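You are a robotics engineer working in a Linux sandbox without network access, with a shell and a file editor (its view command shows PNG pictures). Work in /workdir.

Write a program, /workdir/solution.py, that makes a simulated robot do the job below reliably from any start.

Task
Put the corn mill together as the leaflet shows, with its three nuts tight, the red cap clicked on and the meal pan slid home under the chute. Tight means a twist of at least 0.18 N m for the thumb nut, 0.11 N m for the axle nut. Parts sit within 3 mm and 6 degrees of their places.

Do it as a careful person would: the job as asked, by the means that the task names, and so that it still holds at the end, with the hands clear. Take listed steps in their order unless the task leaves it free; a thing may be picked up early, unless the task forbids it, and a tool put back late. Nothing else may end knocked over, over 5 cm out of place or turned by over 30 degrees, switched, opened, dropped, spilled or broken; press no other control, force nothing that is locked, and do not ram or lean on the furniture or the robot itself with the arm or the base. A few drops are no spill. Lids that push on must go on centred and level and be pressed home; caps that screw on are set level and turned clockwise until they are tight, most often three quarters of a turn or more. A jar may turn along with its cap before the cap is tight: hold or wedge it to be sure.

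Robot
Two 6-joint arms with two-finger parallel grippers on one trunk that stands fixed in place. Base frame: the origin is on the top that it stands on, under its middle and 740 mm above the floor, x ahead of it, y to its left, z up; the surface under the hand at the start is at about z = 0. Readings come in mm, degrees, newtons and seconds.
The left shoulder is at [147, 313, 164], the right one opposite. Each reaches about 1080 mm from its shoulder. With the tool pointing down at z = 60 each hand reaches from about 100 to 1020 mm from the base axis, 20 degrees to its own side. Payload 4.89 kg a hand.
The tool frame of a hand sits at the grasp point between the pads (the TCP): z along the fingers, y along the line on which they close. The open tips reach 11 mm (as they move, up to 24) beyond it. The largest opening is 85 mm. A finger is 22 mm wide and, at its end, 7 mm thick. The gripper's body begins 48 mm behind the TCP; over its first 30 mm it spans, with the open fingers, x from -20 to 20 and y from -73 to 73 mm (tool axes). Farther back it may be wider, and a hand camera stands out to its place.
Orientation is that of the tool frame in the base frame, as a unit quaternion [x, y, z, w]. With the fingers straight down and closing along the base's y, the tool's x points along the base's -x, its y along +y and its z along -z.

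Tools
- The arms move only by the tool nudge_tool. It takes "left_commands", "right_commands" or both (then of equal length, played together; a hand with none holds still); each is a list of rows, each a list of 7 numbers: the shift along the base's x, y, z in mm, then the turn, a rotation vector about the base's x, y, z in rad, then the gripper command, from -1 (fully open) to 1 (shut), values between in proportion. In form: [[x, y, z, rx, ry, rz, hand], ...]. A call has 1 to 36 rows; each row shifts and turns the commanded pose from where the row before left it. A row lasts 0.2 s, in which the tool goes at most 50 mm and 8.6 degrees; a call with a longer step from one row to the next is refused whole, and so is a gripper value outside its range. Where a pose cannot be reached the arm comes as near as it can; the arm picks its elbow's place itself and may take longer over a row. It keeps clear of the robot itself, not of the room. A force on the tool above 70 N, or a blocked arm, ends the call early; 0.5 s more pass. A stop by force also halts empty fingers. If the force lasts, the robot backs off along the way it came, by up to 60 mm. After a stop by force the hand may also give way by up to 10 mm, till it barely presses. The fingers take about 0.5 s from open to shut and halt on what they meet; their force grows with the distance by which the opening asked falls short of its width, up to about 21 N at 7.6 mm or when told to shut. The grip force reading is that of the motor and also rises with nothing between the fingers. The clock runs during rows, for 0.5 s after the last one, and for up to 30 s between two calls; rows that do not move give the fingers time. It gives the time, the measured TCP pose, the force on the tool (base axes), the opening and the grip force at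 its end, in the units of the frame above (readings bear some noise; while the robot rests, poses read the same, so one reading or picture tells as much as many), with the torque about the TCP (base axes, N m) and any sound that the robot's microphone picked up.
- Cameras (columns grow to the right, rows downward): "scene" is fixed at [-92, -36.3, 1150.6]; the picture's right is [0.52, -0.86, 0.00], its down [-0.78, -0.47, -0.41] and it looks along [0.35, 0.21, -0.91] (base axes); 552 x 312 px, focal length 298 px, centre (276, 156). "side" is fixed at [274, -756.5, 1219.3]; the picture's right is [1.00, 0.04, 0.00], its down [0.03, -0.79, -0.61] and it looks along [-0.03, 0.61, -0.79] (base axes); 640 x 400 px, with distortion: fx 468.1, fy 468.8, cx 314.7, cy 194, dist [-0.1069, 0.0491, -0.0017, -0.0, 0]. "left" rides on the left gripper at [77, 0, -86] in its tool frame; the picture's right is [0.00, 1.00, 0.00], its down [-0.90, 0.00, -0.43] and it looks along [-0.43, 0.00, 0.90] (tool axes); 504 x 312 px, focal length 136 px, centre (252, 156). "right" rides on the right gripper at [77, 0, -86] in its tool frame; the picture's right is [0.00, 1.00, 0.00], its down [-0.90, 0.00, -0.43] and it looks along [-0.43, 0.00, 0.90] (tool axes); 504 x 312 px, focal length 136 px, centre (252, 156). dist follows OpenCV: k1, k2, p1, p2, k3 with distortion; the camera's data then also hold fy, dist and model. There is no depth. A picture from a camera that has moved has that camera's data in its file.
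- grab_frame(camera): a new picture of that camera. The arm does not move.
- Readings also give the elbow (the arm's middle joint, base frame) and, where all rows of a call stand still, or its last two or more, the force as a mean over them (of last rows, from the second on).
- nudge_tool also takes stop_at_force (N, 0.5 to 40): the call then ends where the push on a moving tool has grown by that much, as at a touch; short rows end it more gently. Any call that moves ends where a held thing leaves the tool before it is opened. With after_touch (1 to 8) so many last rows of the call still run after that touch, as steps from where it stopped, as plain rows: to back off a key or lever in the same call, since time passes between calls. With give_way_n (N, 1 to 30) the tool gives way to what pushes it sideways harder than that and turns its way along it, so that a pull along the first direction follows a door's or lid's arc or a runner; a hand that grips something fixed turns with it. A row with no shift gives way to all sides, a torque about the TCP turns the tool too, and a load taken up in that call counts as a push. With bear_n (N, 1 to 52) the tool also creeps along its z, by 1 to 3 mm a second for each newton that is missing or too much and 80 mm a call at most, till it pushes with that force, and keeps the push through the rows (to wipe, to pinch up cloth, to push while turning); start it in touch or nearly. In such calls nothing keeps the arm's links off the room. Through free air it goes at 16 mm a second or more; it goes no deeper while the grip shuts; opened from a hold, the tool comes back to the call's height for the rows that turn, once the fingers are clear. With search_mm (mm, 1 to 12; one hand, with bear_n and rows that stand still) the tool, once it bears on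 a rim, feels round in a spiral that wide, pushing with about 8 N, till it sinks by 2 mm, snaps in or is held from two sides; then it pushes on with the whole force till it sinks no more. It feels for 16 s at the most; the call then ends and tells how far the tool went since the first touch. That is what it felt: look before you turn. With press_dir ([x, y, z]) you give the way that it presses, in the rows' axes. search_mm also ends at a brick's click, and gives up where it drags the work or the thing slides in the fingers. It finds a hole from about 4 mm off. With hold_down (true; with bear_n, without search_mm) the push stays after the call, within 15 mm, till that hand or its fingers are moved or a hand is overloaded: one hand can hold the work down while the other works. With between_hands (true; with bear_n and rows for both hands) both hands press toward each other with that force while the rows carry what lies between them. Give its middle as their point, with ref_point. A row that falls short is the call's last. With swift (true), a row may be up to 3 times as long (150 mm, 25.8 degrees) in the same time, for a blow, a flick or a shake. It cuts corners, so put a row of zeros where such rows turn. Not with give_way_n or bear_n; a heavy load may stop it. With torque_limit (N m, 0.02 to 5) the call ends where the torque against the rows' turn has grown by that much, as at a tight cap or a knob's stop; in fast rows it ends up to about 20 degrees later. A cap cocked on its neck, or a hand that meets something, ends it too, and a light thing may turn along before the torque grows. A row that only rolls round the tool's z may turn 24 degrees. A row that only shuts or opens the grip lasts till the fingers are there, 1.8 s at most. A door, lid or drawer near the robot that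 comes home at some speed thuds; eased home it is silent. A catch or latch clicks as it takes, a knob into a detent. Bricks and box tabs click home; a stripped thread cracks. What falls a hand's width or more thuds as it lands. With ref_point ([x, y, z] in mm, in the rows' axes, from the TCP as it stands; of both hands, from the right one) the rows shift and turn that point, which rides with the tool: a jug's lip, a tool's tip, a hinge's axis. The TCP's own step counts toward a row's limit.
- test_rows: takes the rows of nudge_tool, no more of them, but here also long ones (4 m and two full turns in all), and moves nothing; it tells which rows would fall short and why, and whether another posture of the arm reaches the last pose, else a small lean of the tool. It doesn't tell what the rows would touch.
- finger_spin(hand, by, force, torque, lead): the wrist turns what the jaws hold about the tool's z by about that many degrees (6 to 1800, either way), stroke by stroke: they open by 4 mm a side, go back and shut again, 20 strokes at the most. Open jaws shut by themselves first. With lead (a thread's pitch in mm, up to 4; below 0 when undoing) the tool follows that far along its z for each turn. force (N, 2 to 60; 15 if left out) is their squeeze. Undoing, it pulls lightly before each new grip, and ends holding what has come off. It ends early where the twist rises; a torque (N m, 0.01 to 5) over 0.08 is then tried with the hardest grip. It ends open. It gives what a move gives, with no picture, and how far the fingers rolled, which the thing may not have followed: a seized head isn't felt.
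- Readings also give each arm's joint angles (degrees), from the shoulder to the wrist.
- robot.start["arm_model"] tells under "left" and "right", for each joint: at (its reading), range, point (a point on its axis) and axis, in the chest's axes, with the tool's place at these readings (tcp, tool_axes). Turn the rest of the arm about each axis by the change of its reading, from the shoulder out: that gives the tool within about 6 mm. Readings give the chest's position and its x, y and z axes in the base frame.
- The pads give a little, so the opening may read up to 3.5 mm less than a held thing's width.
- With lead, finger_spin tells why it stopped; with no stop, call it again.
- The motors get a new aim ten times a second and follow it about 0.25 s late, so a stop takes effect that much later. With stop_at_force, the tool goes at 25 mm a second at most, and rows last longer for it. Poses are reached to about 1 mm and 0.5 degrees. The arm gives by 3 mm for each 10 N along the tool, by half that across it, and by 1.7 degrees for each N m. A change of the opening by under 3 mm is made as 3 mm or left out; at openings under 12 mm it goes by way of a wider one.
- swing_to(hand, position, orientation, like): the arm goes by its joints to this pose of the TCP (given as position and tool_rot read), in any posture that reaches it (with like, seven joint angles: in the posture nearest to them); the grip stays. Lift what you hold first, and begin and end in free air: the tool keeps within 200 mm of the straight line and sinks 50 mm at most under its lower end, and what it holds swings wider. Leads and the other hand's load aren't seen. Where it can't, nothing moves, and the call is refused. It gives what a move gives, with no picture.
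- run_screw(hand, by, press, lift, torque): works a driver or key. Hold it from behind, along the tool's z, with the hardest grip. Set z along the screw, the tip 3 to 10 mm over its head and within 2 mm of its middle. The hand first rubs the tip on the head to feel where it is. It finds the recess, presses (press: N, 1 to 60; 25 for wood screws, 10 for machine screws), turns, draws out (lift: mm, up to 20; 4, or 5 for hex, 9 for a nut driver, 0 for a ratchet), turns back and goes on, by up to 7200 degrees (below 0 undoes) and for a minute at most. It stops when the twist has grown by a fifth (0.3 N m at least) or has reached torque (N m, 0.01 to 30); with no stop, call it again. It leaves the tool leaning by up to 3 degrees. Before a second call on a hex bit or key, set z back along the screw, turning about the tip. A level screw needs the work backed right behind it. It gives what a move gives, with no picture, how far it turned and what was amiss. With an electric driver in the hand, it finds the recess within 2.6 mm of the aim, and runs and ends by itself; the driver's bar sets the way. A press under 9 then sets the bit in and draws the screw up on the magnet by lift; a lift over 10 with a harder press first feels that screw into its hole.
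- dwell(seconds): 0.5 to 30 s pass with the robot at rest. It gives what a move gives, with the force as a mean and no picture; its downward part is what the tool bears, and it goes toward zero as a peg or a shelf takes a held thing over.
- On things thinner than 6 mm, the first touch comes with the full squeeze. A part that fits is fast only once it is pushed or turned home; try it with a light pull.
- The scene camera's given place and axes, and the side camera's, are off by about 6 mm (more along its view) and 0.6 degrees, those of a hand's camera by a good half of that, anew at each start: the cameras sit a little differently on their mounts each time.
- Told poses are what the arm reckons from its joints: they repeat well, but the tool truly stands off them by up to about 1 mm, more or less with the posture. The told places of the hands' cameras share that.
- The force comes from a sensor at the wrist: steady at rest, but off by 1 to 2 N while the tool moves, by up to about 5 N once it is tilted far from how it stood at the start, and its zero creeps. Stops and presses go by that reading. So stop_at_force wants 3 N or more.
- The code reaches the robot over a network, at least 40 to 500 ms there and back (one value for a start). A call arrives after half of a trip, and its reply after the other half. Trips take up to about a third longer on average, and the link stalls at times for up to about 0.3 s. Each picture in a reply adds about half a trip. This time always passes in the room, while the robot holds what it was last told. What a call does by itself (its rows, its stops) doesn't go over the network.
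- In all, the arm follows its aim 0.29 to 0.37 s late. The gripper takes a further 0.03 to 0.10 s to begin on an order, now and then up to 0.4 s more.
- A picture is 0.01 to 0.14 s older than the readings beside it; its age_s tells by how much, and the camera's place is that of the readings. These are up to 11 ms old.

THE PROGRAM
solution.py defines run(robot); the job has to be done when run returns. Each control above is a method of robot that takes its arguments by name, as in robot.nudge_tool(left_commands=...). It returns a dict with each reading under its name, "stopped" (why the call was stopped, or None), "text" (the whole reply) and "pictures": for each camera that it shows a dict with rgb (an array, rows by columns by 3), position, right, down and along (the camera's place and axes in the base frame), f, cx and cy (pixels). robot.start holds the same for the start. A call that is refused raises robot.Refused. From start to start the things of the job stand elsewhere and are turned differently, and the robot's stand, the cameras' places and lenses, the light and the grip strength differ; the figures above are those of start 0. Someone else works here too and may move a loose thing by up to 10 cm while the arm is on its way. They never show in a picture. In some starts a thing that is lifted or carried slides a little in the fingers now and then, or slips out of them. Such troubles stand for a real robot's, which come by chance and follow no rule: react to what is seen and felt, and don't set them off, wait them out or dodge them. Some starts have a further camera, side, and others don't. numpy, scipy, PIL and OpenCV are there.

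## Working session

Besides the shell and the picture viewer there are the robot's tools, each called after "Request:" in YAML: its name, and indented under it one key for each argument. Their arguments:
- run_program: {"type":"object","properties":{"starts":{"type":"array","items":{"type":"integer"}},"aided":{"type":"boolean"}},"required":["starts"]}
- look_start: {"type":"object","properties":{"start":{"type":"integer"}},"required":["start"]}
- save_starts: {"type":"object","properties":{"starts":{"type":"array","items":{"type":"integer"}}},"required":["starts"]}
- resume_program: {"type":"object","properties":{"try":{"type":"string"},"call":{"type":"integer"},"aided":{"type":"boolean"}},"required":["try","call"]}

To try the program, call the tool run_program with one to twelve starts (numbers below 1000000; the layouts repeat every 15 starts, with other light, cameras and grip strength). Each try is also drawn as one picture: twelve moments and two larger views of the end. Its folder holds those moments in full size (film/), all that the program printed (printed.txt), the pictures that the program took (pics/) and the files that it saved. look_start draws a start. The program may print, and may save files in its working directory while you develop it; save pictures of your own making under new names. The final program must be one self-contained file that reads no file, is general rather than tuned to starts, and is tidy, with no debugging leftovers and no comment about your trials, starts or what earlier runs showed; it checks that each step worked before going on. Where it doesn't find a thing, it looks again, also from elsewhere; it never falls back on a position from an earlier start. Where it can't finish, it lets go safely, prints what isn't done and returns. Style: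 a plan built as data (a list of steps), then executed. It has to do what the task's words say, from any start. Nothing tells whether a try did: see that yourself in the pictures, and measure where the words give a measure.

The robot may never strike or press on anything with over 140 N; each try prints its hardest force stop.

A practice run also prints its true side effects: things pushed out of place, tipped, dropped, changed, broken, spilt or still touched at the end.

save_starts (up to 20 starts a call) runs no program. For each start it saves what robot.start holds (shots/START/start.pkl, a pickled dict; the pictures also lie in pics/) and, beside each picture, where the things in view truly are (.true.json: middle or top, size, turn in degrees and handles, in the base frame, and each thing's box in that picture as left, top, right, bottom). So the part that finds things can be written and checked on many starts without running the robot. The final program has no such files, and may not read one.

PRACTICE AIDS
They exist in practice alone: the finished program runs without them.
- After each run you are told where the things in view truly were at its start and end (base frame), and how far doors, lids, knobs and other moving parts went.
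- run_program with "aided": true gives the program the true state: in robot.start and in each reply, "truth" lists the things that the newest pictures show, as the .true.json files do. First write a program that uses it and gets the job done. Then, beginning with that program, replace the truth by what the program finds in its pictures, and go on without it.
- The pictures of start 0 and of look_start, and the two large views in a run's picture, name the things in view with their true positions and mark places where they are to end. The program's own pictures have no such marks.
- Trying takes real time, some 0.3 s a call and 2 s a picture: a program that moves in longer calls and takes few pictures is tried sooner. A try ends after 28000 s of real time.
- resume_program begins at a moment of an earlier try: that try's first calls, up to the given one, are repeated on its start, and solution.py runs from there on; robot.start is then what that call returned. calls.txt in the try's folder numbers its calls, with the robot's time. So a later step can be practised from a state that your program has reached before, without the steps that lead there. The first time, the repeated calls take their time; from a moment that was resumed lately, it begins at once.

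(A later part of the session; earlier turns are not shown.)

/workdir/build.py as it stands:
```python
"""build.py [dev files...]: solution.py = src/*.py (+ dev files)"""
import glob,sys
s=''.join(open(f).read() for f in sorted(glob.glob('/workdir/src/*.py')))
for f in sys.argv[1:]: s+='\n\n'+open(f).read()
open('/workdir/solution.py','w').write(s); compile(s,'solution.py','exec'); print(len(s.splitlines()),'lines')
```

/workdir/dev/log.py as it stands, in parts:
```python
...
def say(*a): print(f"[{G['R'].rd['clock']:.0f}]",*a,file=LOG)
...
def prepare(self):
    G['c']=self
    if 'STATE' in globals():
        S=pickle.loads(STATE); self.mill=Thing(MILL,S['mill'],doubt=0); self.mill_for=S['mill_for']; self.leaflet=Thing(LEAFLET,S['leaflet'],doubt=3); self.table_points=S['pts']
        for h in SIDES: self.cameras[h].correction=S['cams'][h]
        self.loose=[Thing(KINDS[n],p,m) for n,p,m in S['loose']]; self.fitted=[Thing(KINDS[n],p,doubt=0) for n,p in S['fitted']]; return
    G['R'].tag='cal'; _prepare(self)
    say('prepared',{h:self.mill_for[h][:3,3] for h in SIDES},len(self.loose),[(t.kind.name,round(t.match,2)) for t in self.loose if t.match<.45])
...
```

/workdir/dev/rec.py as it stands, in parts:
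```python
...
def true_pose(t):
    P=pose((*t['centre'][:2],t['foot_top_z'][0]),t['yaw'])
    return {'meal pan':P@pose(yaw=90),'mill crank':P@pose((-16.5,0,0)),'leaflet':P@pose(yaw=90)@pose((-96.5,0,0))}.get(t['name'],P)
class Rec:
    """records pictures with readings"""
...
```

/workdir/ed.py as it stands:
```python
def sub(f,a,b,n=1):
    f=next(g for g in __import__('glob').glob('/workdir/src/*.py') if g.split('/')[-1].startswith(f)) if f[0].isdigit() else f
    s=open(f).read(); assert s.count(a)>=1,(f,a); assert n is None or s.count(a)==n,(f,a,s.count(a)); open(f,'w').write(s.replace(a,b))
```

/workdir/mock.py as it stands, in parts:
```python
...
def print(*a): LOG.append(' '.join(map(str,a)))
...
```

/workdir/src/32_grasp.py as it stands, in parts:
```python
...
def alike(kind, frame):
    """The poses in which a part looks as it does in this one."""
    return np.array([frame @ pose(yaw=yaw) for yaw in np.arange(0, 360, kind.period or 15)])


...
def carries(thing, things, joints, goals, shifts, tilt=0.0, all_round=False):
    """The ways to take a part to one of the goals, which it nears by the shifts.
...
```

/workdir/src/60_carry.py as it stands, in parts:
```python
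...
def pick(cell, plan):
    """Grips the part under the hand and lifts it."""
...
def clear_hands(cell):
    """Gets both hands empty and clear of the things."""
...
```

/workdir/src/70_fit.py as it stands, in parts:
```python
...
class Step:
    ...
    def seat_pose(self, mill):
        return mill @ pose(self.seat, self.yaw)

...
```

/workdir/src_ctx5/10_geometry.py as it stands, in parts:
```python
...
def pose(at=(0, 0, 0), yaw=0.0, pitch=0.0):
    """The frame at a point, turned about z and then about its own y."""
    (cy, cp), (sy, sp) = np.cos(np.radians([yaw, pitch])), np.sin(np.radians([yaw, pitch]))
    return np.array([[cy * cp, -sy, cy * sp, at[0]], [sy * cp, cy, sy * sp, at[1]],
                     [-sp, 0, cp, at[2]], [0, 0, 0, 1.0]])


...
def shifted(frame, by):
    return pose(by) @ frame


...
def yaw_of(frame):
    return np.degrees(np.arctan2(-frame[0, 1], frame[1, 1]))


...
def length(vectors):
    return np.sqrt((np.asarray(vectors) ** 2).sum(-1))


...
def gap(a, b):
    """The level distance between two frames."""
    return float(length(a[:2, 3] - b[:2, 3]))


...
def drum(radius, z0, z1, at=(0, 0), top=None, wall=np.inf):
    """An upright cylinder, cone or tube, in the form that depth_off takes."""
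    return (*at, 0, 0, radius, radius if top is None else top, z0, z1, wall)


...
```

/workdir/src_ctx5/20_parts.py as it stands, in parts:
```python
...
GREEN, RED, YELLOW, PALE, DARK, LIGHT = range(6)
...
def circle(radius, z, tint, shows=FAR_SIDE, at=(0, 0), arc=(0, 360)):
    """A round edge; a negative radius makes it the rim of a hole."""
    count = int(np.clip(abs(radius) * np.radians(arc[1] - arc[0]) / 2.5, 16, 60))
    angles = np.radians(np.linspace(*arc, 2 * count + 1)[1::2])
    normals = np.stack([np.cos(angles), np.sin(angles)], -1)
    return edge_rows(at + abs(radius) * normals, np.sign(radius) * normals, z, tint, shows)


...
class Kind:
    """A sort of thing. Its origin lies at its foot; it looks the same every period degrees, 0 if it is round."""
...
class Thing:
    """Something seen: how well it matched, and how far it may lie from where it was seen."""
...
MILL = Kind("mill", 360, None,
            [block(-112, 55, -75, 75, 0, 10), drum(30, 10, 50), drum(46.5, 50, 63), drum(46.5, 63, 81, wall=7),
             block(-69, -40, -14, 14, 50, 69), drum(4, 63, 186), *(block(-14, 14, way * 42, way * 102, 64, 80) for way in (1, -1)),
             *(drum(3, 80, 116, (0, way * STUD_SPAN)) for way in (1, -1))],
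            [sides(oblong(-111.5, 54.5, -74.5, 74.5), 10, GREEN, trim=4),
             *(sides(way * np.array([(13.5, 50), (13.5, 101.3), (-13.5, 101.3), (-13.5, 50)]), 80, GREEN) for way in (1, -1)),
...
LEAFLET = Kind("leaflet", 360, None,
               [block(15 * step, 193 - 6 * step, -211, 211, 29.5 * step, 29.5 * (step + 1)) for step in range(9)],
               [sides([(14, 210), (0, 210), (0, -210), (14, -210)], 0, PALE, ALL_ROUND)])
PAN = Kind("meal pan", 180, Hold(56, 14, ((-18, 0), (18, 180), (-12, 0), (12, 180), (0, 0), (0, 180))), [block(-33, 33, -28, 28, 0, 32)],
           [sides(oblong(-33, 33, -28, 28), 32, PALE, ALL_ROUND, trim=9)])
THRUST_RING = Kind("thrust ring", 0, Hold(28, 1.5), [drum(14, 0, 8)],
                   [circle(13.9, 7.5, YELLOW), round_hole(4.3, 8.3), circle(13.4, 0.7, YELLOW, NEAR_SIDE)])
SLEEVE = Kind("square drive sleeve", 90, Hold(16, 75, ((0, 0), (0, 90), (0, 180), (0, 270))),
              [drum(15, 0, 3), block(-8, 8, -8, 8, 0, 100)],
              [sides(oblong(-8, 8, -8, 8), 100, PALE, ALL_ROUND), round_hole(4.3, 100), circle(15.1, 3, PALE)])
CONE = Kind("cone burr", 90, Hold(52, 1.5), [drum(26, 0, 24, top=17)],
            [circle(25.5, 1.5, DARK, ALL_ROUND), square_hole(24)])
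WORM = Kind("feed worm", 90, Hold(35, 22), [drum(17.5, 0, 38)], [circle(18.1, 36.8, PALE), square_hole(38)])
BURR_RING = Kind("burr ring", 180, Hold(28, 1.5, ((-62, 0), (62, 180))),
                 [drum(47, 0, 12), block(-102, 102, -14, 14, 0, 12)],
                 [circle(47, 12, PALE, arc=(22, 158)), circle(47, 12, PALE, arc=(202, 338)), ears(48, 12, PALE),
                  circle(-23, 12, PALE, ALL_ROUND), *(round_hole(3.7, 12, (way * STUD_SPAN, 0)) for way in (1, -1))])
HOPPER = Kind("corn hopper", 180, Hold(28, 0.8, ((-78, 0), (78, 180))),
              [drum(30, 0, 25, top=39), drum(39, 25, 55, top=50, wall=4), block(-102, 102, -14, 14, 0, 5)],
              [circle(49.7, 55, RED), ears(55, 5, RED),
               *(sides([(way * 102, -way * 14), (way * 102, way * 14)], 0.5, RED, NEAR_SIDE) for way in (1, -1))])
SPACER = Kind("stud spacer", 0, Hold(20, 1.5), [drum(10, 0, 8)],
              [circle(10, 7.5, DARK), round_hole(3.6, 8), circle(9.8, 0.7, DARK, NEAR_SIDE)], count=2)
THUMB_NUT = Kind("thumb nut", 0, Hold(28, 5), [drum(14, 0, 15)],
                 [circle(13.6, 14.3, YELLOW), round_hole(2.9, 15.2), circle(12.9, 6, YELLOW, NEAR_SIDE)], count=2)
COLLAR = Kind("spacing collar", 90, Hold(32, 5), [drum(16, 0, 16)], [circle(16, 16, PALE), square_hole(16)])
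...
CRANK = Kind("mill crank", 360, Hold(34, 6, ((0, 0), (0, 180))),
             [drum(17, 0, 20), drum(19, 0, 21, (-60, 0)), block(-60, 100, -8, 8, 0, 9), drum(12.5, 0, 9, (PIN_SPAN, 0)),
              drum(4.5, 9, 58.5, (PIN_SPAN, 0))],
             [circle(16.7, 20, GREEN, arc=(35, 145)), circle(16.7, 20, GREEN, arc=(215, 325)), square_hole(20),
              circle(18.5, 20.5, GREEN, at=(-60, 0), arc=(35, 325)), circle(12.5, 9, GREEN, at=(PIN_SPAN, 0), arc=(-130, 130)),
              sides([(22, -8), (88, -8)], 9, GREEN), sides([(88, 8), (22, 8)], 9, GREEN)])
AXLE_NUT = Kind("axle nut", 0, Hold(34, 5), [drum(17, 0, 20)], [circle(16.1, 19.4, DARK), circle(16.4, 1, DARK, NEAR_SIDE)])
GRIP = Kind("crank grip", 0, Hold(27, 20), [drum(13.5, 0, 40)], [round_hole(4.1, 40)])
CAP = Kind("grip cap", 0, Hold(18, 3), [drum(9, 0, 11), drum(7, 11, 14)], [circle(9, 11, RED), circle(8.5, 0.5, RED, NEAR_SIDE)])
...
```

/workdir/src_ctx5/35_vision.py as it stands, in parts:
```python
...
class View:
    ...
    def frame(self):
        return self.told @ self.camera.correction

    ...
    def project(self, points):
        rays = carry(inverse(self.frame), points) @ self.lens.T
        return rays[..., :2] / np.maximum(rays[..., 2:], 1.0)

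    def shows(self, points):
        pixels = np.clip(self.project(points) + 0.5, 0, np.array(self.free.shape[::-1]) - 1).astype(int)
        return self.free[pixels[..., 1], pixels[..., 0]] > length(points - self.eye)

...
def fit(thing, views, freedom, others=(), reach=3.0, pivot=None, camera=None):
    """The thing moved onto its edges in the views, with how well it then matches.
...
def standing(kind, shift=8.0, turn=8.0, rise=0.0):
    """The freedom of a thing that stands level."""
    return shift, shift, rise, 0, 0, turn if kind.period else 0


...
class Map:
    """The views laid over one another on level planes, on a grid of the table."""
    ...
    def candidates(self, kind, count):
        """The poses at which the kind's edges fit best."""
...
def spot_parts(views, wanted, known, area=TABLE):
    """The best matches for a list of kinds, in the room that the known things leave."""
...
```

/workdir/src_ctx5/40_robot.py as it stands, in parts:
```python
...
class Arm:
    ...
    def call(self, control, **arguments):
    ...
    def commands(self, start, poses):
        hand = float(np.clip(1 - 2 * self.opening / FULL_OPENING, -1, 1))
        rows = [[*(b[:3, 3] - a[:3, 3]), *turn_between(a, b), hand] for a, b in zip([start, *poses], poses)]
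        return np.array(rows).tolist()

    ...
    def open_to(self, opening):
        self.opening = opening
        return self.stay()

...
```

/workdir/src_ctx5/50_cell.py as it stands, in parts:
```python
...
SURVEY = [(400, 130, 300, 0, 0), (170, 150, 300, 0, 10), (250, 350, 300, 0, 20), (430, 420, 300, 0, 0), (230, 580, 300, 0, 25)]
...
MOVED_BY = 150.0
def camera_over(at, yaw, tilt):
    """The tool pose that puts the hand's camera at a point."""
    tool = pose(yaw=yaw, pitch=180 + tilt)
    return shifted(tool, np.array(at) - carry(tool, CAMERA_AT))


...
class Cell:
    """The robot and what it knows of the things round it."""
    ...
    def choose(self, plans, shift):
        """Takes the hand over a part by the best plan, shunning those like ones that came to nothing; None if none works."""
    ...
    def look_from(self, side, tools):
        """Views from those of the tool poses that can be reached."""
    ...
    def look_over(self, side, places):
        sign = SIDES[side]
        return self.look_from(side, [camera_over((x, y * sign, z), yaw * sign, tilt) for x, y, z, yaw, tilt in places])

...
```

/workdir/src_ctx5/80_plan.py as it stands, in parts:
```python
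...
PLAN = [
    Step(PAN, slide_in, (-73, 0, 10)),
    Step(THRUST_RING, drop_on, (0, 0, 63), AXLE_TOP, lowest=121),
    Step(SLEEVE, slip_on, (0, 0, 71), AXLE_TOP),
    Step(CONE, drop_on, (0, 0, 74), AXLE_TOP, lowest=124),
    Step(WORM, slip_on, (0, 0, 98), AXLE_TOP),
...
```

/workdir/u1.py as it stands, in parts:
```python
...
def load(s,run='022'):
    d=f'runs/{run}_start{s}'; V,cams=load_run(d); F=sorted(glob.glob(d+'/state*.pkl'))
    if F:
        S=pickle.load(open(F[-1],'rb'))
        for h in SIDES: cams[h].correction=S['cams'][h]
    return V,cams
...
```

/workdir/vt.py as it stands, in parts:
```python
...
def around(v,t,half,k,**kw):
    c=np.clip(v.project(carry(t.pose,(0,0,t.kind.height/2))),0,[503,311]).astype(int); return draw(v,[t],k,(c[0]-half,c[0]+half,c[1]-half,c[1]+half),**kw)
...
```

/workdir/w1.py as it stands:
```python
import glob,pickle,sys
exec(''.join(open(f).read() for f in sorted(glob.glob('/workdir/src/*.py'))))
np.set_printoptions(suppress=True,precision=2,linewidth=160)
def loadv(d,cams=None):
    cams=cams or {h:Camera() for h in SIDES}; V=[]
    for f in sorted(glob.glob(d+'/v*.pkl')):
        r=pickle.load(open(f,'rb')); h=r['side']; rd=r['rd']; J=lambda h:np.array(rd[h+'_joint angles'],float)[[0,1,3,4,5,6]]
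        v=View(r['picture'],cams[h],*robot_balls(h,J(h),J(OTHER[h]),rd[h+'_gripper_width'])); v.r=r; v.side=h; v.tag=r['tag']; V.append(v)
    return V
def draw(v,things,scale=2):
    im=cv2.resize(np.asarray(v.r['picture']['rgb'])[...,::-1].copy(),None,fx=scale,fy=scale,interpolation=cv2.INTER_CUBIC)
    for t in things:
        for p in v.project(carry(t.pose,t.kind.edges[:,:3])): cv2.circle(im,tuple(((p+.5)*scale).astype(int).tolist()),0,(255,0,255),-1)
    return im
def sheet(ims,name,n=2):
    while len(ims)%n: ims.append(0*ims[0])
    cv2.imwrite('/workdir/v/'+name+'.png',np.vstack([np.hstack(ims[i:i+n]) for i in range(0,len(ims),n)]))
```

View /workdir/v/cal63.png

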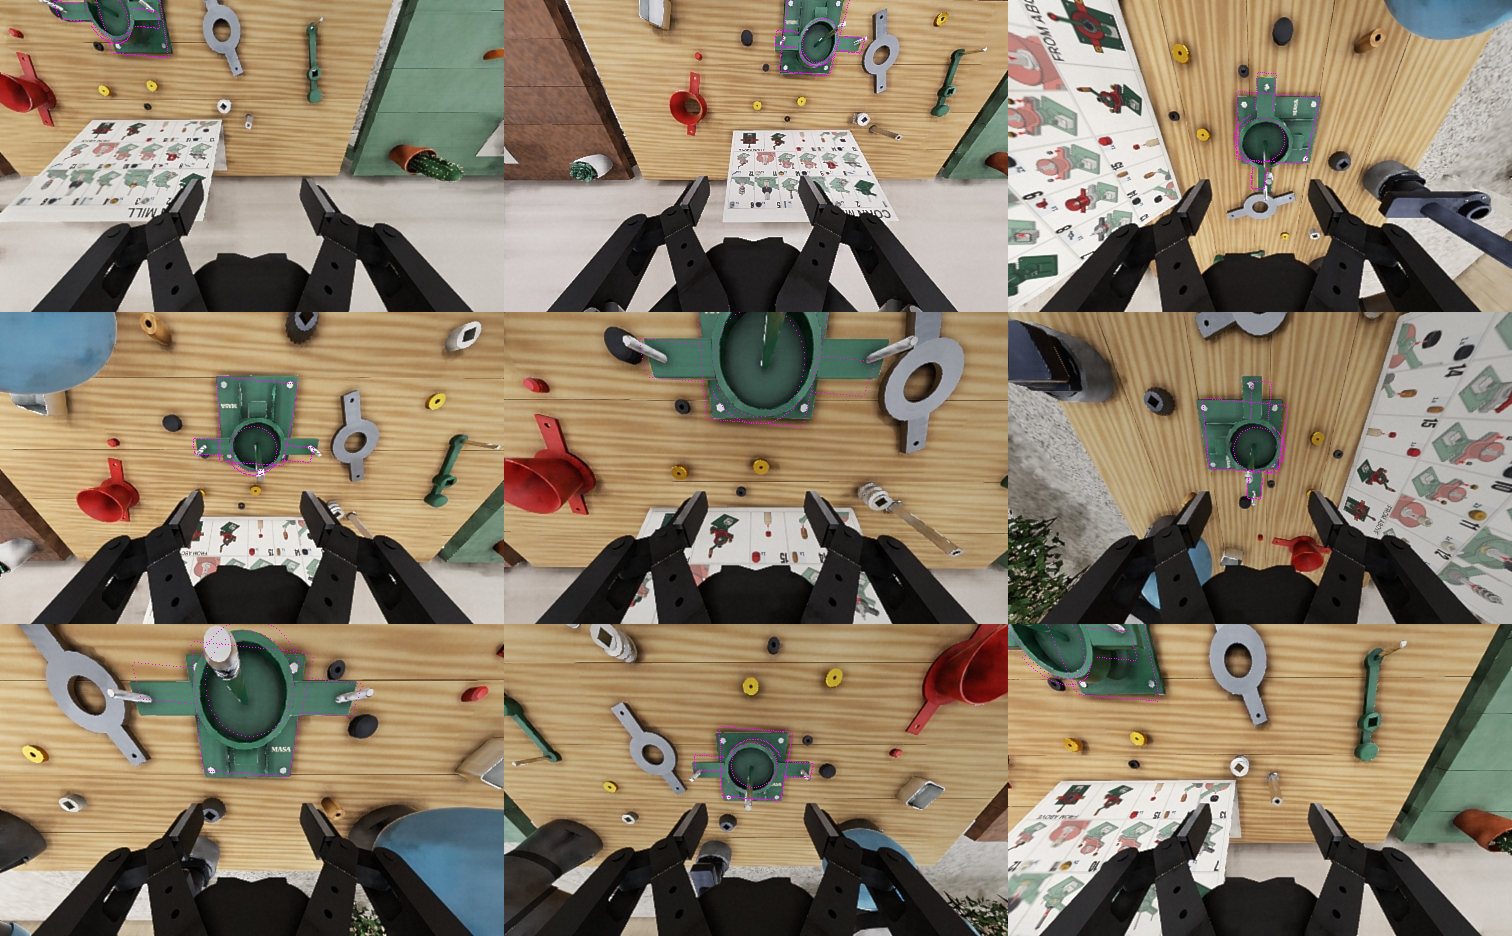

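View /workdir/runs/027_start72/film.png

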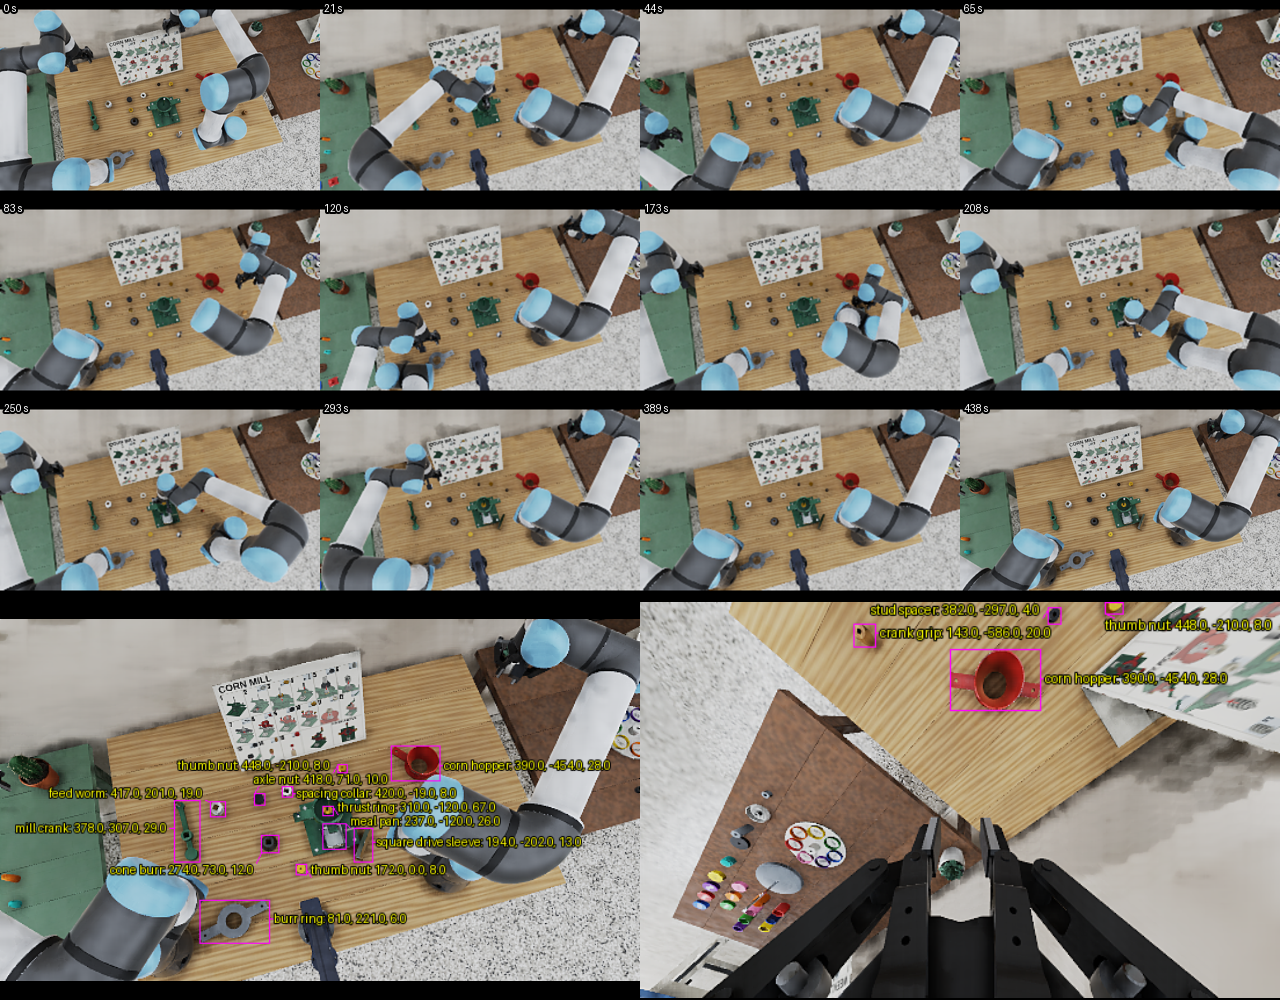

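```bash
cd /workdir && cat > w3.py <<'EOF'
exec(open('w1.py').read())
import sys
s=sys.argv[1]; name=sys.argv[2]; t0,t1=map(float,sys.argv[3:5])
V=loadv(f'runs/{s}'); ims=[]
for v in V:
    rd=v.r['rd']
    if t0<=rd['clock']<=t1:
        print(rd['clock'],v.side,v.tag,rd[v.side+'_position'],rd[v.side+'_gripper_width'],[{k:t[k] for k in t if k not in('box','name','handles')} for t in v.r['truth'] if name in t['name']])
        ims.append(draw(v,[],1))
sheet(ims[:12],'w3',3)
EOF
python w3.py 027_start72 sleeve 255 300; sed -n 120,145p runs/027_start72/calls.txt; python w3.py 027_start69 sleeve 165 215 | cut -c1-330;  sed -n 86,100p runs/027_start69/calls.txt
```

```text
257.4 right pick square drive sleeve [122.2, -162.2, 169.2] 30.1 [{'centre': [123.0, -162.0, 50.0], 'size': [30.0, 29.0, 100.0], 'yaw': -2.0, 'tilt': 0, 'foot_top_z': [0.0, 100.0]}]
261.0 right pick square drive sleeve [123.8, -161.9, 99.5] 30.1 [{'centre': [123.0, -162.0, 50.0], 'size': [30.0, 29.0, 100.0], 'yaw': -2.0, 'tilt': 0, 'foot_top_z': [0.0, 100.0]}]
270.1 right pick square drive sleeve [123.4, -161.7, 169.5] 30.1 [{'centre': [123.0, -163.0, 50.0], 'size': [30.0, 29.0, 100.0], 'yaw': 1.0, 'tilt': 0, 'foot_top_z': [0.0, 100.0]}]
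273.6 right pick square drive sleeve [122.5, -162.6, 100.1] 30.1 [{'centre': [123.0, -163.0, 50.0], 'size': [30.0, 29.0, 100.0], 'yaw': 1.0, 'tilt': 0, 'foot_top_z': [0.0, 100.0]}]
282.8 right pick square drive sleeve [122.4, -162.5, 169.8] 30.1 [{'centre': [194.0, -202.0, 13.0], 'size': [30.0, 29.0, 100.0], 'yaw': -127.0, 'tilt': 92, 'foot_top_z': [-9.0, 35.0]}]
292.8 left pick square drive sleeve [476.4, 129.7, 214.4] 70.3 [{'centre': [194.0, -202.0, 13.0], 'size': [30.0, 29.0, 100.0], 'yaw': -127.0, 'tilt': 92, 'foot_top_z': [-9.0, 35.0]}]
295.4 left pick square drive sleeve [230.7, 150.2, 202.0] 70.3 [{'centre': [194.0, -202.0, 13.0], 'size': [30.0, 29.0, 100.0], 'yaw': -127.0, 'tilt': 92, 'foot_top_z': [-9.0, 35.0]}]
297.8 left pick square drive sleeve [292.7, 349.7, 192.8] 70.3 [{'centre': [194.0, -202.0, 13.0], 'size': [30.0, 29.0, 100.0], 'yaw': -127.0, 'tilt': 92, 'foot_top_z': [-9.0, 35.0]}]
120 255.1 s nudge_tool
121 255.2 s test_rows
122 257.4 s nudge_tool
123 257.6 s grab_frame
124 258.9 s nudge_tool
125 261.0 s nudge_tool
126 261.2 s grab_frame
127 262.4 s nudge_tool
128 264.0 s nudge_tool
129 265.2 s nudge_tool
130 266.4 s nudge_tool
131 266.7 s test_rows
132 270.1 s nudge_tool
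133 270.2 s grab_frame
134 271.5 s nudge_tool
135 273.6 s nudge_tool
136 273.8 s grab_frame
137 275.0 s nudge_tool
138 276.8 s nudge_tool
139 278.0 s nudge_tool
140 279.3 s nudge_tool
141 279.4 s test_rows
142 282.8 s nudge_tool
143 282.9 s grab_frame
144 290.2 s nudge_tool
145 292.8 s nudge_tool
167.6 right pick square drive sleeve [476.5, -176.2, 169.4] 30.4 [{'centre': [477.0, -177.0, 50.0], 'size': [30.0, 29.0, 100.0], 'yaw': -157.0, 'tilt': 0, 'foot_top_z': [0.0, 100.0]}]
171.1 right pick square drive sleeve [476.8, -175.9, 100.1] 30.4 [{'centre': [477.0, -177.0, 50.0], 'size': [30.0, 29.0, 100.0], 'yaw': -157.0, 'tilt': 0, 'foot_top_z': [0.0, 100.0]}]
173.9 right pick square drive sleeve [476.2, -175.9, 169.5] 15.8 [{'centre': [476.0, -177.0, 119.0], 'size': [30.0, 29.0, 100.0], 'yaw': -157.0, 'tilt': 0, 'foot_top_z': [69.0, 170.0]}]
186.1 right pick square drive sleeve [312.3, -81.8, 171.3] 30.0 [{'centre': [467.0, -87.0, 12.0], 'size': [30.0, 29.0, 100.0], 'yaw': 13.0, 'tilt': 94, 'foot_top_z': [-7.0, 30.0]}]
195.6 left pick square drive sleeve [477.3, 129.7, 214.3] 85.1 [{'centre': [467.0, -87.0, 12.0], 'size': [30.0, 29.0, 100.0], 'yaw': 13.0, 'tilt': 94, 'foot_top_z': [-7.0, 30.0]}]
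198.2 left pick square drive sleeve [231.0, 150.4, 202.0] 85.1 [{'centre': [467.0, -87.0, 12.0], 'size': [30.0, 29.0, 100.0], 'yaw': 13.0, 'tilt': 94, 'foot_top_z': [-7.0, 30.0]}]
200.5 left pick square drive sleeve [292.3, 350.2, 192.5] 85.1 [{'centre': [467.0, -87.0, 12.0], 'size': [30.0, 29.0, 100.0], 'yaw': 13.0, 'tilt': 94, 'foot_top_z': [-7.0, 30.0]}]
202.8 left pick square drive sleeve [506.9, 420.2, 213.7] 85.1 [{'centre': [467.0, -87.0, 12.0], 'size': [30.0, 29.0, 100.0], 'yaw': 13.0, 'tilt': 94, 'foot_top_z': [-7.0, 30.0]}]
205.8 left pick square drive sleeve [262.9, 579.4, 189.9] 85.1 [{'centre': [467.0, -87.0, 12.0], 'size': [30.0, 29.0, 100.0], 'yaw': 13.0, 'tilt': 94, 'foot_top_z': [-7.0, 30.0]}]
212.3 right pick square drive sleeve [476.2, -129.3, 214.1] 30.0 [{'centre': [467.0, -87.0, 12.0], 'size': [30.0, 29.0, 100.0], 'yaw': 13.0, 'tilt': 94, 'foot_top_z': [-7.0, 30.0]}]
214.8 right pick square drive sleeve [230.5, -149.9, 201.7] 30.0 [{'centre': [467.0, -87.0, 12.0], 'size': [30.0, 29.0, 100.0], 'yaw': 13.0, 'tilt': 94, 'foot_top_z': [-7.0, 30.0]}]
86 164.7 s nudge_tool
87 164.9 s test_rows
88 167.6 s nudge_tool
89 167.7 s grab_frame
90 168.9 s nudge_tool
91 171.1 s nudge_tool
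92 171.2 s grab_frame
93 172.4 s nudge_tool
94 173.9 s nudge_tool
95 174.0 s grab_frame
96 176.2 s nudge_tool
97 177.3 s nudge_tool
98 182.6 s nudge_tool
99 183.0 s test_rows
100 186.1 s nudge_tool
```

```bash
cd /workdir && for d in runs/*; do [ -f $d/log.txt ] || continue; n=$(grep -c lifted $d/log.txt); e=$(grep -h '!!' $d/log.txt | grep -v "has been moved\|Not done" | cut -c1-110 | tr '\n' ';' | cut -c1-420); sl=$(grep -h "lifted" $d/log.txt | python3 -c "
import sys,re
o=[]
for i,l in enumerate(sys.stdin):
    m=re.search(r'true-est \[([^\]]*)\]',l)
    if m and abs(float(m[1].split()[2]))>3: o.append('%d:%s'%(i,m[1].split()[2]))
print(' '.join(o))"); echo "$d lifts $n slides[$sl] $e"; done
```

```text
runs/019_start35 lifts 15 slides[] 
runs/019_start38 lifts 21 slides[] [126] !! meal pan: the pan does not stand between its rails;[174] !! meal pan: the pan does not stand between its rails;[203] !! meal pan: the pan does not stand between its rails;[235] !! meal pan: the pan does not stand between its rails;[264] !! meal pan: the pan does not stand between its rails;[293] !! meal pan: the pan does not stand between its rails;[398] !! cone burr: the cone burr is not between the fingers
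runs/019_start40 lifts 11 slides[] [192] !! square drive sleeve: the square drive sleeve did not come up with the hand;[1070] !! thumb nut: nudge_tool was refused: row 2 steps farther than a row can; nothing moved;[1074] !! thumb nut: the right arm did not arrive: stopped in row 7 (right hand): the held thing left the tool;[1082] !! thumb nut: the thumb nut does not sit in the fingers as it did;[1086] !! thumb nut: the thumb nut is no longer where it 
runs/019_start44 lifts 15 slides[] [240] !! feed worm: the feed worm was not gripped;[402] !! thumb nut: the thumb nut did not come up with the hand;
runs/020_start40 lifts 0 slides[] 
runs/021_start35 lifts 11 slides[] [652] !! mill crank: the right arm has no free path;[670] !! mill crank: the right arm has no free path;[688] !! mill crank: the right arm has no free path;[706] !! mill crank: the right arm has no free path;[726] !! mill crank: the right arm has no free path;[744] !! mill crank: the right arm has no free path;[764] !! mill crank: the right arm has no free path;[782] !! mill crank: the right arm has no free path;[800
runs/022_start45 lifts 21 slides[] [169] !! thrust ring: the thrust ring was not gripped;[1213] !! grip cap: the crank cannot be made out;[1242] !! grip cap: the crank cannot be made out;
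runs/022_start46 lifts 5 slides[] [311] !! feed worm: the feed worm was not gripped;[323] !! feed worm: the feed worm was not gripped;[335] !! feed worm: the feed worm was not gripped;[346] !! feed worm: the feed worm was not gripped;[359] !! feed worm: the feed worm was not gripped;[381] !! feed worm: the feed worm does not sit in the fingers as it did;[401] !! feed worm: the feed worm was not gripped;[413] !! feed worm: the feed worm was not grippe
runs/022_start47 lifts 18 slides[] 
runs/022_start48 lifts 18 slides[3:18.8] [112] !! meal pan: the meal pan is not between the fingers;[238] !! square drive sleeve: the right arm did not arrive: None;[331] !! square drive sleeve: the square drive sleeve does not go on;[572] !! thumb nut: the thumb nut did not come up with the hand;
runs/022_start49 lifts 17 slides[] [148] !! thrust ring: the thrust ring was not gripped;[596] !! thumb nut: the thumb nut was not gripped;[612] !! thumb nut: the thumb nut does not sit in the fingers as it did;[633] !! thumb nut: the thumb nut does not sit in the fingers as it did;[654] !! thumb nut: the thumb nut does not sit in the fingers as it did;[674] !! thumb nut: the thumb nut does not sit in the fingers as it did;[696] !! thumb nut: the thum
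runs/022_start51 lifts 5 slides[3:5. 4:15.8] [112] !! meal pan: the meal pan does not sit in the fingers as it did;[131] !! meal pan: the meal pan does not sit in the fingers as it did;[148] !! meal pan: the meal pan does not sit in the fingers as it did;[166] !! meal pan: the meal pan does not sit in the fingers as it did;[186] !! meal pan: the meal pan does not sit in the fingers as it did;[279] !! The hands could not be parked: there is no room to put the me
runs/022_start52 lifts 16 slides[] [430] !! thumb nut: the thumb nut was not gripped;[571] !! thumb nut: the thumb nut is no longer where it was;[678] !! thumb nut: the thumb nut is no longer where it was;[791] !! thumb nut: the thumb nut is no longer where it was;[902] !! thumb nut: the thumb nut is no longer where it was;[1018] !! thumb nut: the thumb nut does not sit in the fingers as it did;[1041] !! thumb nut: the thumb nut does not sit in the fi
runs/022_start54 lifts 9 slides[] [284] !! cone burr: the cone burr was not gripped;[304] !! cone burr: the cone burr does not sit in the fingers as it did;[326] !! cone burr: the cone burr was not gripped;[346] !! cone burr: the cone burr does not sit in the fingers as it did;[369] !! cone burr: the cone burr was not gripped;[389] !! cone burr: the cone burr does not sit in the fingers as it did;[413] !! cone burr: the cone burr does not sit in the 
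runs/022_start57 lifts 1 slides[0:26.] [106] !! meal pan: the right arm did not arrive: None;[117] !! meal pan: the meal pan was not gripped;[133] !! meal pan: the meal pan does not sit in the fingers as it did;[231] !! The hands could not be parked: there is no room to put the meal pan down;
runs/022_start58 lifts 16 slides[] 
runs/027_start60 lifts 21 slides[7:49.5] [117] !! meal pan: the meal pan was not gripped;[159] !! meal pan: the pan does not stand between its rails;
runs/027_start61 lifts 19 slides[] 
runs/027_start62 lifts 21 slides[] [180] !! meal pan: the pan does not stand between its rails;[940] !! mill crank: the left arm did not arrive: stopped in row 7 (left hand): the held thing left the tool; ;
runs/027_start63 lifts 0 slides[] 
runs/027_start64 lifts 19 slides[] 
runs/027_start66 lifts 19 slides[] [215] !! thrust ring: that is a thumb nut;[710] !! thumb nut: the thumb nut did not come up with the hand;
runs/027_start67 lifts 19 slides[] 
runs/027_start69 lifts 3 slides[] [176] !! square drive sleeve: the right arm did not arrive: stopped in row 7 (right hand): the held thing left;[186] !! square drive sleeve: the square drive sleeve is no longer where it was;
runs/027_start70 lifts 16 slides[] 
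runs/027_start71 lifts 17 slides[3:9.] [210] !! cone burr: the fingers met something over the cone burr;[567] !! thumb nut: something is in the way of the thumb nut;
runs/027_start72 lifts 3 slides[0:10.2] [264] !! square drive sleeve: the square drive sleeve did not come up with the hand;[277] !! square drive sleeve: the square drive sleeve did not come up with the hand;[283] !! square drive sleeve: the square drive sleeve is no longer where it was;
runs/027_start84 lifts 10 slides[] [221] !! meal pan: the pan does not slide home;[263] !! meal pan: the pan does not slide home;[317] !! meal pan: the pan does not slide home;[381] !! meal pan: the pan does not slide home;[435] !! meal pan: the pan does not slide home;[489] !! meal pan: the pan does not slide home;[553] !! meal pan: the pan does not slide home;[608] !! meal pan: the pan does not slide home;[650] !! meal pan: the meal pan has slid dow
```

```bash
cd /workdir && cat > w4.py <<'EOF'
exec(open('w1.py').read())
for d in sorted(glob.glob('runs/02[27]_*')+glob.glob('runs/019*')):
    V=[v for v in loadv(d) if v.tag in('start','cal')]
    t=Map(V[:2],4.0); ms=t.candidates(MILL,1)[0]; lf=[l for l in t.candidates(LEAFLET,8) if gap(l.pose,ms.pose)<400]
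    out=f"{d[5:]} coarse {ms.pose[:2,3]} {yaw_of(ms.pose):.0f} {ms.match:.2f} leaf {lf[0].match if lf else 0:.2f}"
    L=[v for v in V[2:] if v.side=='left']
    near=[v for v in L if gap(pose(v.r['rd']['left_position']),ms.pose)<125 and abs(v.r['rd']['left_position'][2]-215)<3 or abs(v.r['rd']['left_position'][2]-140)<3][:6]
    area=ms.pose[:2,3]+240*np.array([[-1],[1]])
    g=Map(near,3.0,area=area).candidates(MILL,1)[0]
    out+=f" | n={len(near)} fine {g.pose[:2,3]} {yaw_of(g.pose):.0f} {g.match:.2f}"
    for flip in (0,180):
        near[0].camera.correction=pose(); mill=replace(g,pose=g.pose@pose(yaw=flip))
        for reach in (5,2): mill=fit(mill,near,standing(MILL,rise=.7),reach=reach,camera=near[0].camera)
        out+=f" | {mill.pose[:2,3]} {yaw_of(mill.pose):.1f} m{mill.match:.2f}"
    print(out,flush=True)
EOF
python w4.py
```

```text
019_start35 coarse [312. -20.] 0 0.42 leaf 0.77 | n=6 fine [312. -20.] 0 0.49 | [310.21 -21.09] 0.0 m0.67 | [310.09 -21.02] 180.0 m0.43
019_start38 coarse [312.  80.] 0 0.46 leaf 0.75 | n=6 fine [309.  80.] 0 0.40 | [310.09  80.36] 0.0 m0.61 | [310.07  80.36] -180.0 m0.40
019_start40 coarse [ 404. -324.] 143 0.16 leaf 0.86 | n=2 fine [308. -87.] -1 0.15 | [310.19 -85.6 ] -1.4 m0.09 | [308.34 -85.35] 178.6 m0.03
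019_start44 coarse [308. -64.] 0 0.36 leaf 0.92 | n=6 fine [311. -70.] -1 0.49 | [310.83 -70.17] 0.2 m0.65 | [310.65 -70.16] -179.9 m0.41
022_start45 coarse [260. 132.] 0 0.43 leaf 0.89 | n=6 fine [260. 129.] 0 0.46 | [259.17 130.2 ] 0.2 m0.70 | [259.04 130.25] -179.9 m0.45
022_start46 coarse [ 312. -124.] 0 0.44 leaf 0.83 | n=6 fine [ 312. -121.] 0 0.49 | [ 311.04 -119.44] 0.1 m0.72 | [ 310.91 -119.48] -179.8 m0.44
022_start47 coarse [ 500. -340.] -63 0.15 leaf 0.86 | n=2 fine [ 287. -103.] -19 0.07 | [ 287.76 -103.2 ] -18.0 m0.03 | [ 287.64 -102.79] 161.4 m0.03
022_start48 coarse [ 312. -124.] -1 0.29 leaf 0.75 | n=6 fine [ 312. -121.] -1 0.42 | [ 309.74 -119.83] 0.2 m0.72 | [ 309.68 -119.75] -179.8 m0.46
022_start49 coarse [ 444. -284.] -129 0.16 leaf 0.79 | n=2 fine [246. -56.] -89 0.06 | [244.99 -56.4 ] -87.1 m0.03 | [244.88 -56.69] 93.2 m0.03
022_start51 coarse [316. -20.] 0 0.42 leaf 0.83 | n=6 fine [310. -20.] 0 0.51 | [310.33 -19.87] 0.1 m0.71 | [310.24 -19.88] -179.9 m0.45
022_start52 coarse [ 320. -124.] 0 0.32 leaf 0.82 | n=6 fine [ 311. -121.] 0 0.46 | [ 310.17 -119.76] -0.1 m0.66 | [ 310.16 -119.73] 179.9 m0.41
022_start54 coarse [312. -76.] 0 0.43 leaf 0.92 | n=6 fine [309. -70.] 0 0.48 | [308.99 -70.25] 0.1 m0.68 | [308.92 -70.25] -180.0 m0.43
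022_start57 coarse [ 308. -116.] 0 0.29 leaf 0.79 | n=6 fine [ 311. -119.] 0 0.44 | [ 309.37 -120.32] 0.2 m0.72 | [ 309.21 -120.32] -179.9 m0.45
022_start58 coarse [308. -24.] 0 0.44 leaf 0.75 | n=6 fine [311. -21.] 0 0.43 | [309.54 -20.64] -0.1 m0.73 | [309.53 -20.62] 179.9 m0.46
027_start60 coarse [256. 124.] 0 0.46 leaf 0.71 | n=6 fine [262. 130.] 0 0.42 | [260.83 130.31] 0.1 m0.59 | [260.76 130.3 ] -179.9 m0.38
027_start61 coarse [ 312. -120.] 0 0.37 leaf 0.88 | n=6 fine [ 309. -120.] 0 0.50 | [ 309.3  -120.36] -0.1 m0.73 | [ 309.21 -120.32] 179.9 m0.46
027_start62 coarse [ 496. -344.] -125 0.16 leaf 0.84 | n=2 fine [ 316. -107.] -177 0.08 | [ 315.03 -107.21] -175.9 m0.03 | [ 315.39 -108.06] 5.2 m0.06
027_start63 coarse [ 320. -128.] 0 0.30 leaf 0.91 | n=6 fine [ 311. -119.] 0 0.54 | [ 309.78 -119.53] 0.1 m0.69 | [ 309.77 -119.5 ] 180.0 m0.43
027_start64 coarse [308.  76.] -1 0.42 leaf 0.81 | n=6 fine [308.  82.] 0 0.23 | [310.35  80.62] 0.1 m0.69 | [310.32  80.62] -179.9 m0.43
027_start66 coarse [312. -20.] -1 0.19 leaf 0.87 | n=6 fine [309. -20.] 0 0.47 | [308.97 -19.93] -0.0 m0.69 | [308.96 -19.9 ] 179.9 m0.44
027_start67 coarse [ 312. -116.] 0 0.31 leaf 0.88 | n=6 fine [ 309. -119.] 0 0.51 | [ 309.43 -119.41] 0.1 m0.70 | [ 309.31 -119.42] -179.9 m0.45
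027_start69 coarse [316. -72.] 0 0.21 leaf 0.82 | n=6 fine [310. -72.] 0 0.53 | [310.39 -70.56] -0.1 m0.75 | [310.31 -70.54] 179.9 m0.47
027_start70 coarse [308. -20.] 0 0.26 leaf 0.85 | n=6 fine [311. -20.] 0 0.41 | [309.45 -20.28] 0.1 m0.63 | [309.27 -20.28] 180.0 m0.40
027_start71 coarse [308. -20.] 0 0.45 leaf 0.79 | n=6 fine [311. -20.] 0 0.44 | [310.17 -20.03] -0.1 m0.70 | [310.08 -20.05] 179.9 m0.45
027_start72 coarse [ 308. -116.] 0 0.34 leaf 0.83 | n=6 fine [ 311. -122.] 0 0.48 | [ 309.52 -120.45] 0.2 m0.71 | [ 309.5  -120.45] -179.8 m0.45
027_start84 coarse [312. -72.] 180 0.31 leaf 0.89 | n=6 fine [312. -72.] 0 0.45 | [310.75 -71.07] 0.1 m0.70 | [310.68 -71.05] -179.9 m0.44
```

```bash
cd /workdir && python - <<'EOF'
from ed import sub
sub('50','''            if mill.match > 0.24 and leaflets and leaflets[0].match > 0.5:''','''            if mill.match > (0.33 if side else 0.2) and leaflets and leaflets[0].match > 0.5:''')
sub('50','''        wide, mill = self.look_over(side, SURVEY), self.mill
        for views, reach in ((near, 5), (near + wide[:2], 2)):
            mill = fit(mill, views, standing(MILL, rise=0.7), reach=reach, camera=self.cameras[side])
        if len(near) < 3 or mill.match < 0.4:
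''','''        wide, camera, fits = self.look_over(side, SURVEY), self.cameras[side], []
        closer = Map(near, 3.0, area=around(self.mill.pose, 240)).candidates(MILL, 1)[0]
        for mill in (self.mill, closer, replace(closer, pose=closer.pose @ pose(yaw=180))):
            camera.correction = pose()
            for views, reach in ((near, 5), (near + wide[:2], 2)):
                mill = fit(mill, views, standing(MILL, rise=0.7), reach=reach, camera=camera)
            fits.append((mill, camera.correction))
        mill, camera.correction = max(fits, key=lambda found: found[0].match)
        if len(near) < 3 or mill.match < 0.4:
''')
sub('50','''                area = thing.pose[:2, 3] + (MOVED_BY + thing.kind.radius) * np.array([[-1], [1]])
                found = spot_parts([view], [thing.kind], others, area)
''','''                found = spot_parts([view], [thing.kind], others, around(thing.pose, MOVED_BY + thing.kind.radius))
''')
sub('35','''class Map:''','''def around(frame, reach):
    """The square piece of the table round a frame."""
    return frame[:2, 3] + reach * np.array([[-1], [1]])


class Map:''')
EOF
cat > w5.py <<'EOF'
exec(open('w1.py').read())
ims=[]
for s,t0 in ((69,180),(72,280)):
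    for v in loadv(f'runs/027_start{s}'):
        T=[t for t in v.r['truth'] if 'sleeve' in t['name']]
        if v.r['rd']['clock']>t0 and T:
            c=np.array(T[0]['centre']); p=v.project(c)
            if v.shows(c[None])[0] and length(v.eye-c)<400:
                im=np.asarray(v.r['picture']['rgb'])[...,::-1].copy(); k=136/length(v.eye-c)
                im=cv2.getRectSubPix(im,(int(170*k),)*2,tuple(map(float,p))); ims.append(cv2.resize(im,(300,300),interpolation=cv2.INTER_CUBIC))
sheet(ims[:15],'w5',5)
EOF
python w5.py
```

```text
(no output)
```

View /workdir/v/w5.png

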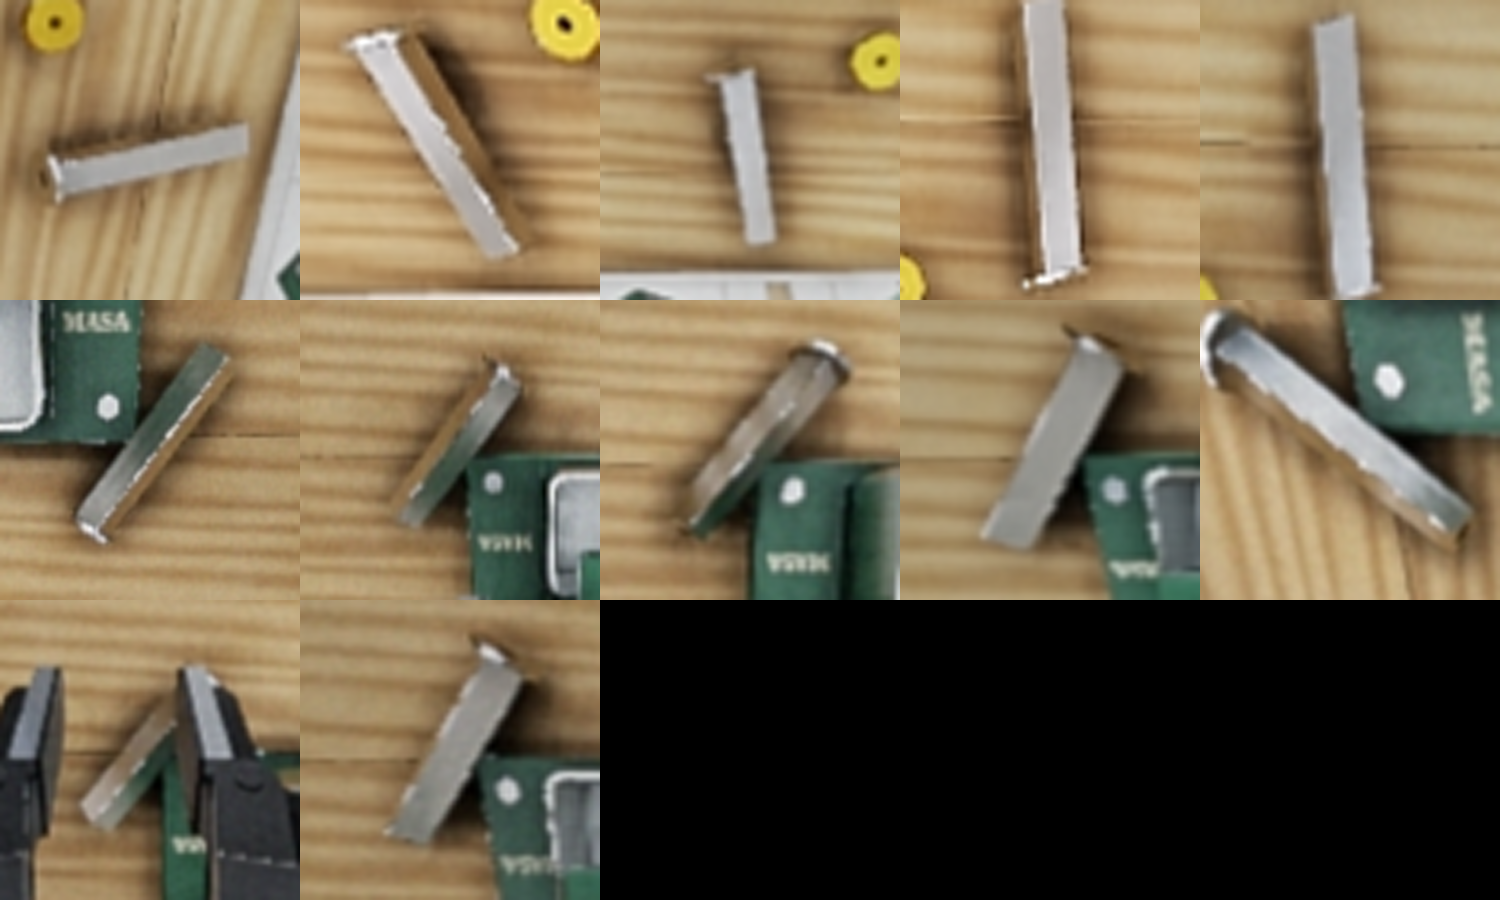

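```bash
cd /workdir && cat > dev/x6.py <<'EOF'
def run(robot):
    G['R']=R=Rec(robot); cell=Cell(R); rng=np.random.default_rng(int(abs(robot.start['left_position'][0]*1000+robot.start['right_position'][1]*10)))
    try:
        cell.prepare()
        order=[SLEEVE,GRIP,WORM,CAP,THUMB_NUT,SLEEVE,GRIP,SPACER,THRUST_RING,AXLE_NUT,COLLAR,CONE,WORM,CAP,THUMB_NUT,PAN,CRANK,HOPPER,BURR_RING,SLEEVE,GRIP]
        for kind in order:
            step=next(s for s in PLAN if s.kind is kind); cell.attempted.clear()
            try:
                clear_hands(cell)
                parts=[t for t in cell.loose if t.kind is kind]
                if not parts: continue
                seats,shifts=alike(kind,step.seat_pose(cell.mill.pose)),step.shifts(cell.mill.pose)
                plan=cell.choose([p for t in parts for p in carries(t,cell.things,cell.joints,seats,shifts)],shifts[-1])
                if not plan: say('noplan',kind.name); continue
                pick(cell,plan); side=plan.side; arm=cell.arms[side]; start=arm.load.origin
                path=list(cell.path(side,shifted(plan.goal@plan.grasp,shifts[-1])))
                k=int(rng.choice([0,2,3,4,5])); k=min(k,len(path)//2)
                rows=arm.commands(arm.aim,path[:k+4] if k else [arm.aim]*3); hand=1-2*(kind.hold.width+4)/85
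                for r in rows[k:]: r[6]=hand
                at=(path[k] if k else arm.aim)@arm.load.pose; arm.load=None; arm.opening=kind.hold.width+4
                arm.call('nudge_tool',**{side+'_commands':rows}); arm.aim=arm.pose; arm.open_to(60)
                R.tag='drop '+kind.name; t=None
                for yaw in (0,90,-90,180):
                    if cell.look_from(side,[camera_over((at[0,3]*.8+60,at[1,3]*.8,330),yaw,15)]): 
                        others=[o.pose for o in cell.loose if o.kind is kind]
                        T=[t for t in R.truth if t['name']==kind.name and all(gap(true_pose(t),o)>10 for o in others)]
                        if T: t=T[0]; break
                say('DROP',kind.name,'row',k,'from',start[:2,3].round(),'at',at[:3,3].round(),t and (t['centre'],t['yaw'],t['tilt']))
                if not t: continue
                if t['tilt']<8 and t['foot_top_z'][0]<3: cell.loose.append(Thing(kind,true_pose(t)))
                else:
                    r=kind.extent/2+8 if kind is SLEEVE else kind.radius+10
                    K=Kind('junk',0,None,[drum(r,0,max(t['foot_top_z'][1],20))],[circle(5,5,RED)]); cell.fitted.append(Thing(K,pose((*t['centre'][:2],0))))
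                    R.tag='lying '+kind.name; y0=rng.uniform(0,360); c=np.array([*t['centre'][:2],10])
                    tools=[pose(c,y0+y,180+tl)@pose((0,0,-b)) for y,tl,b in ((0,0,140),(90,0,140),(180,45,110),(270,-45,110),(0,30,110))]
                    cell.look_from(side,tools)
            except Setback as e: say('!!',kind.name,e)
    except Exception: say('CRASH',traceback.format_exc())
    say('END')
EOF
python build.py dev/rec.py dev/log.py dev/x6.py
```

```text
1909 lines
```

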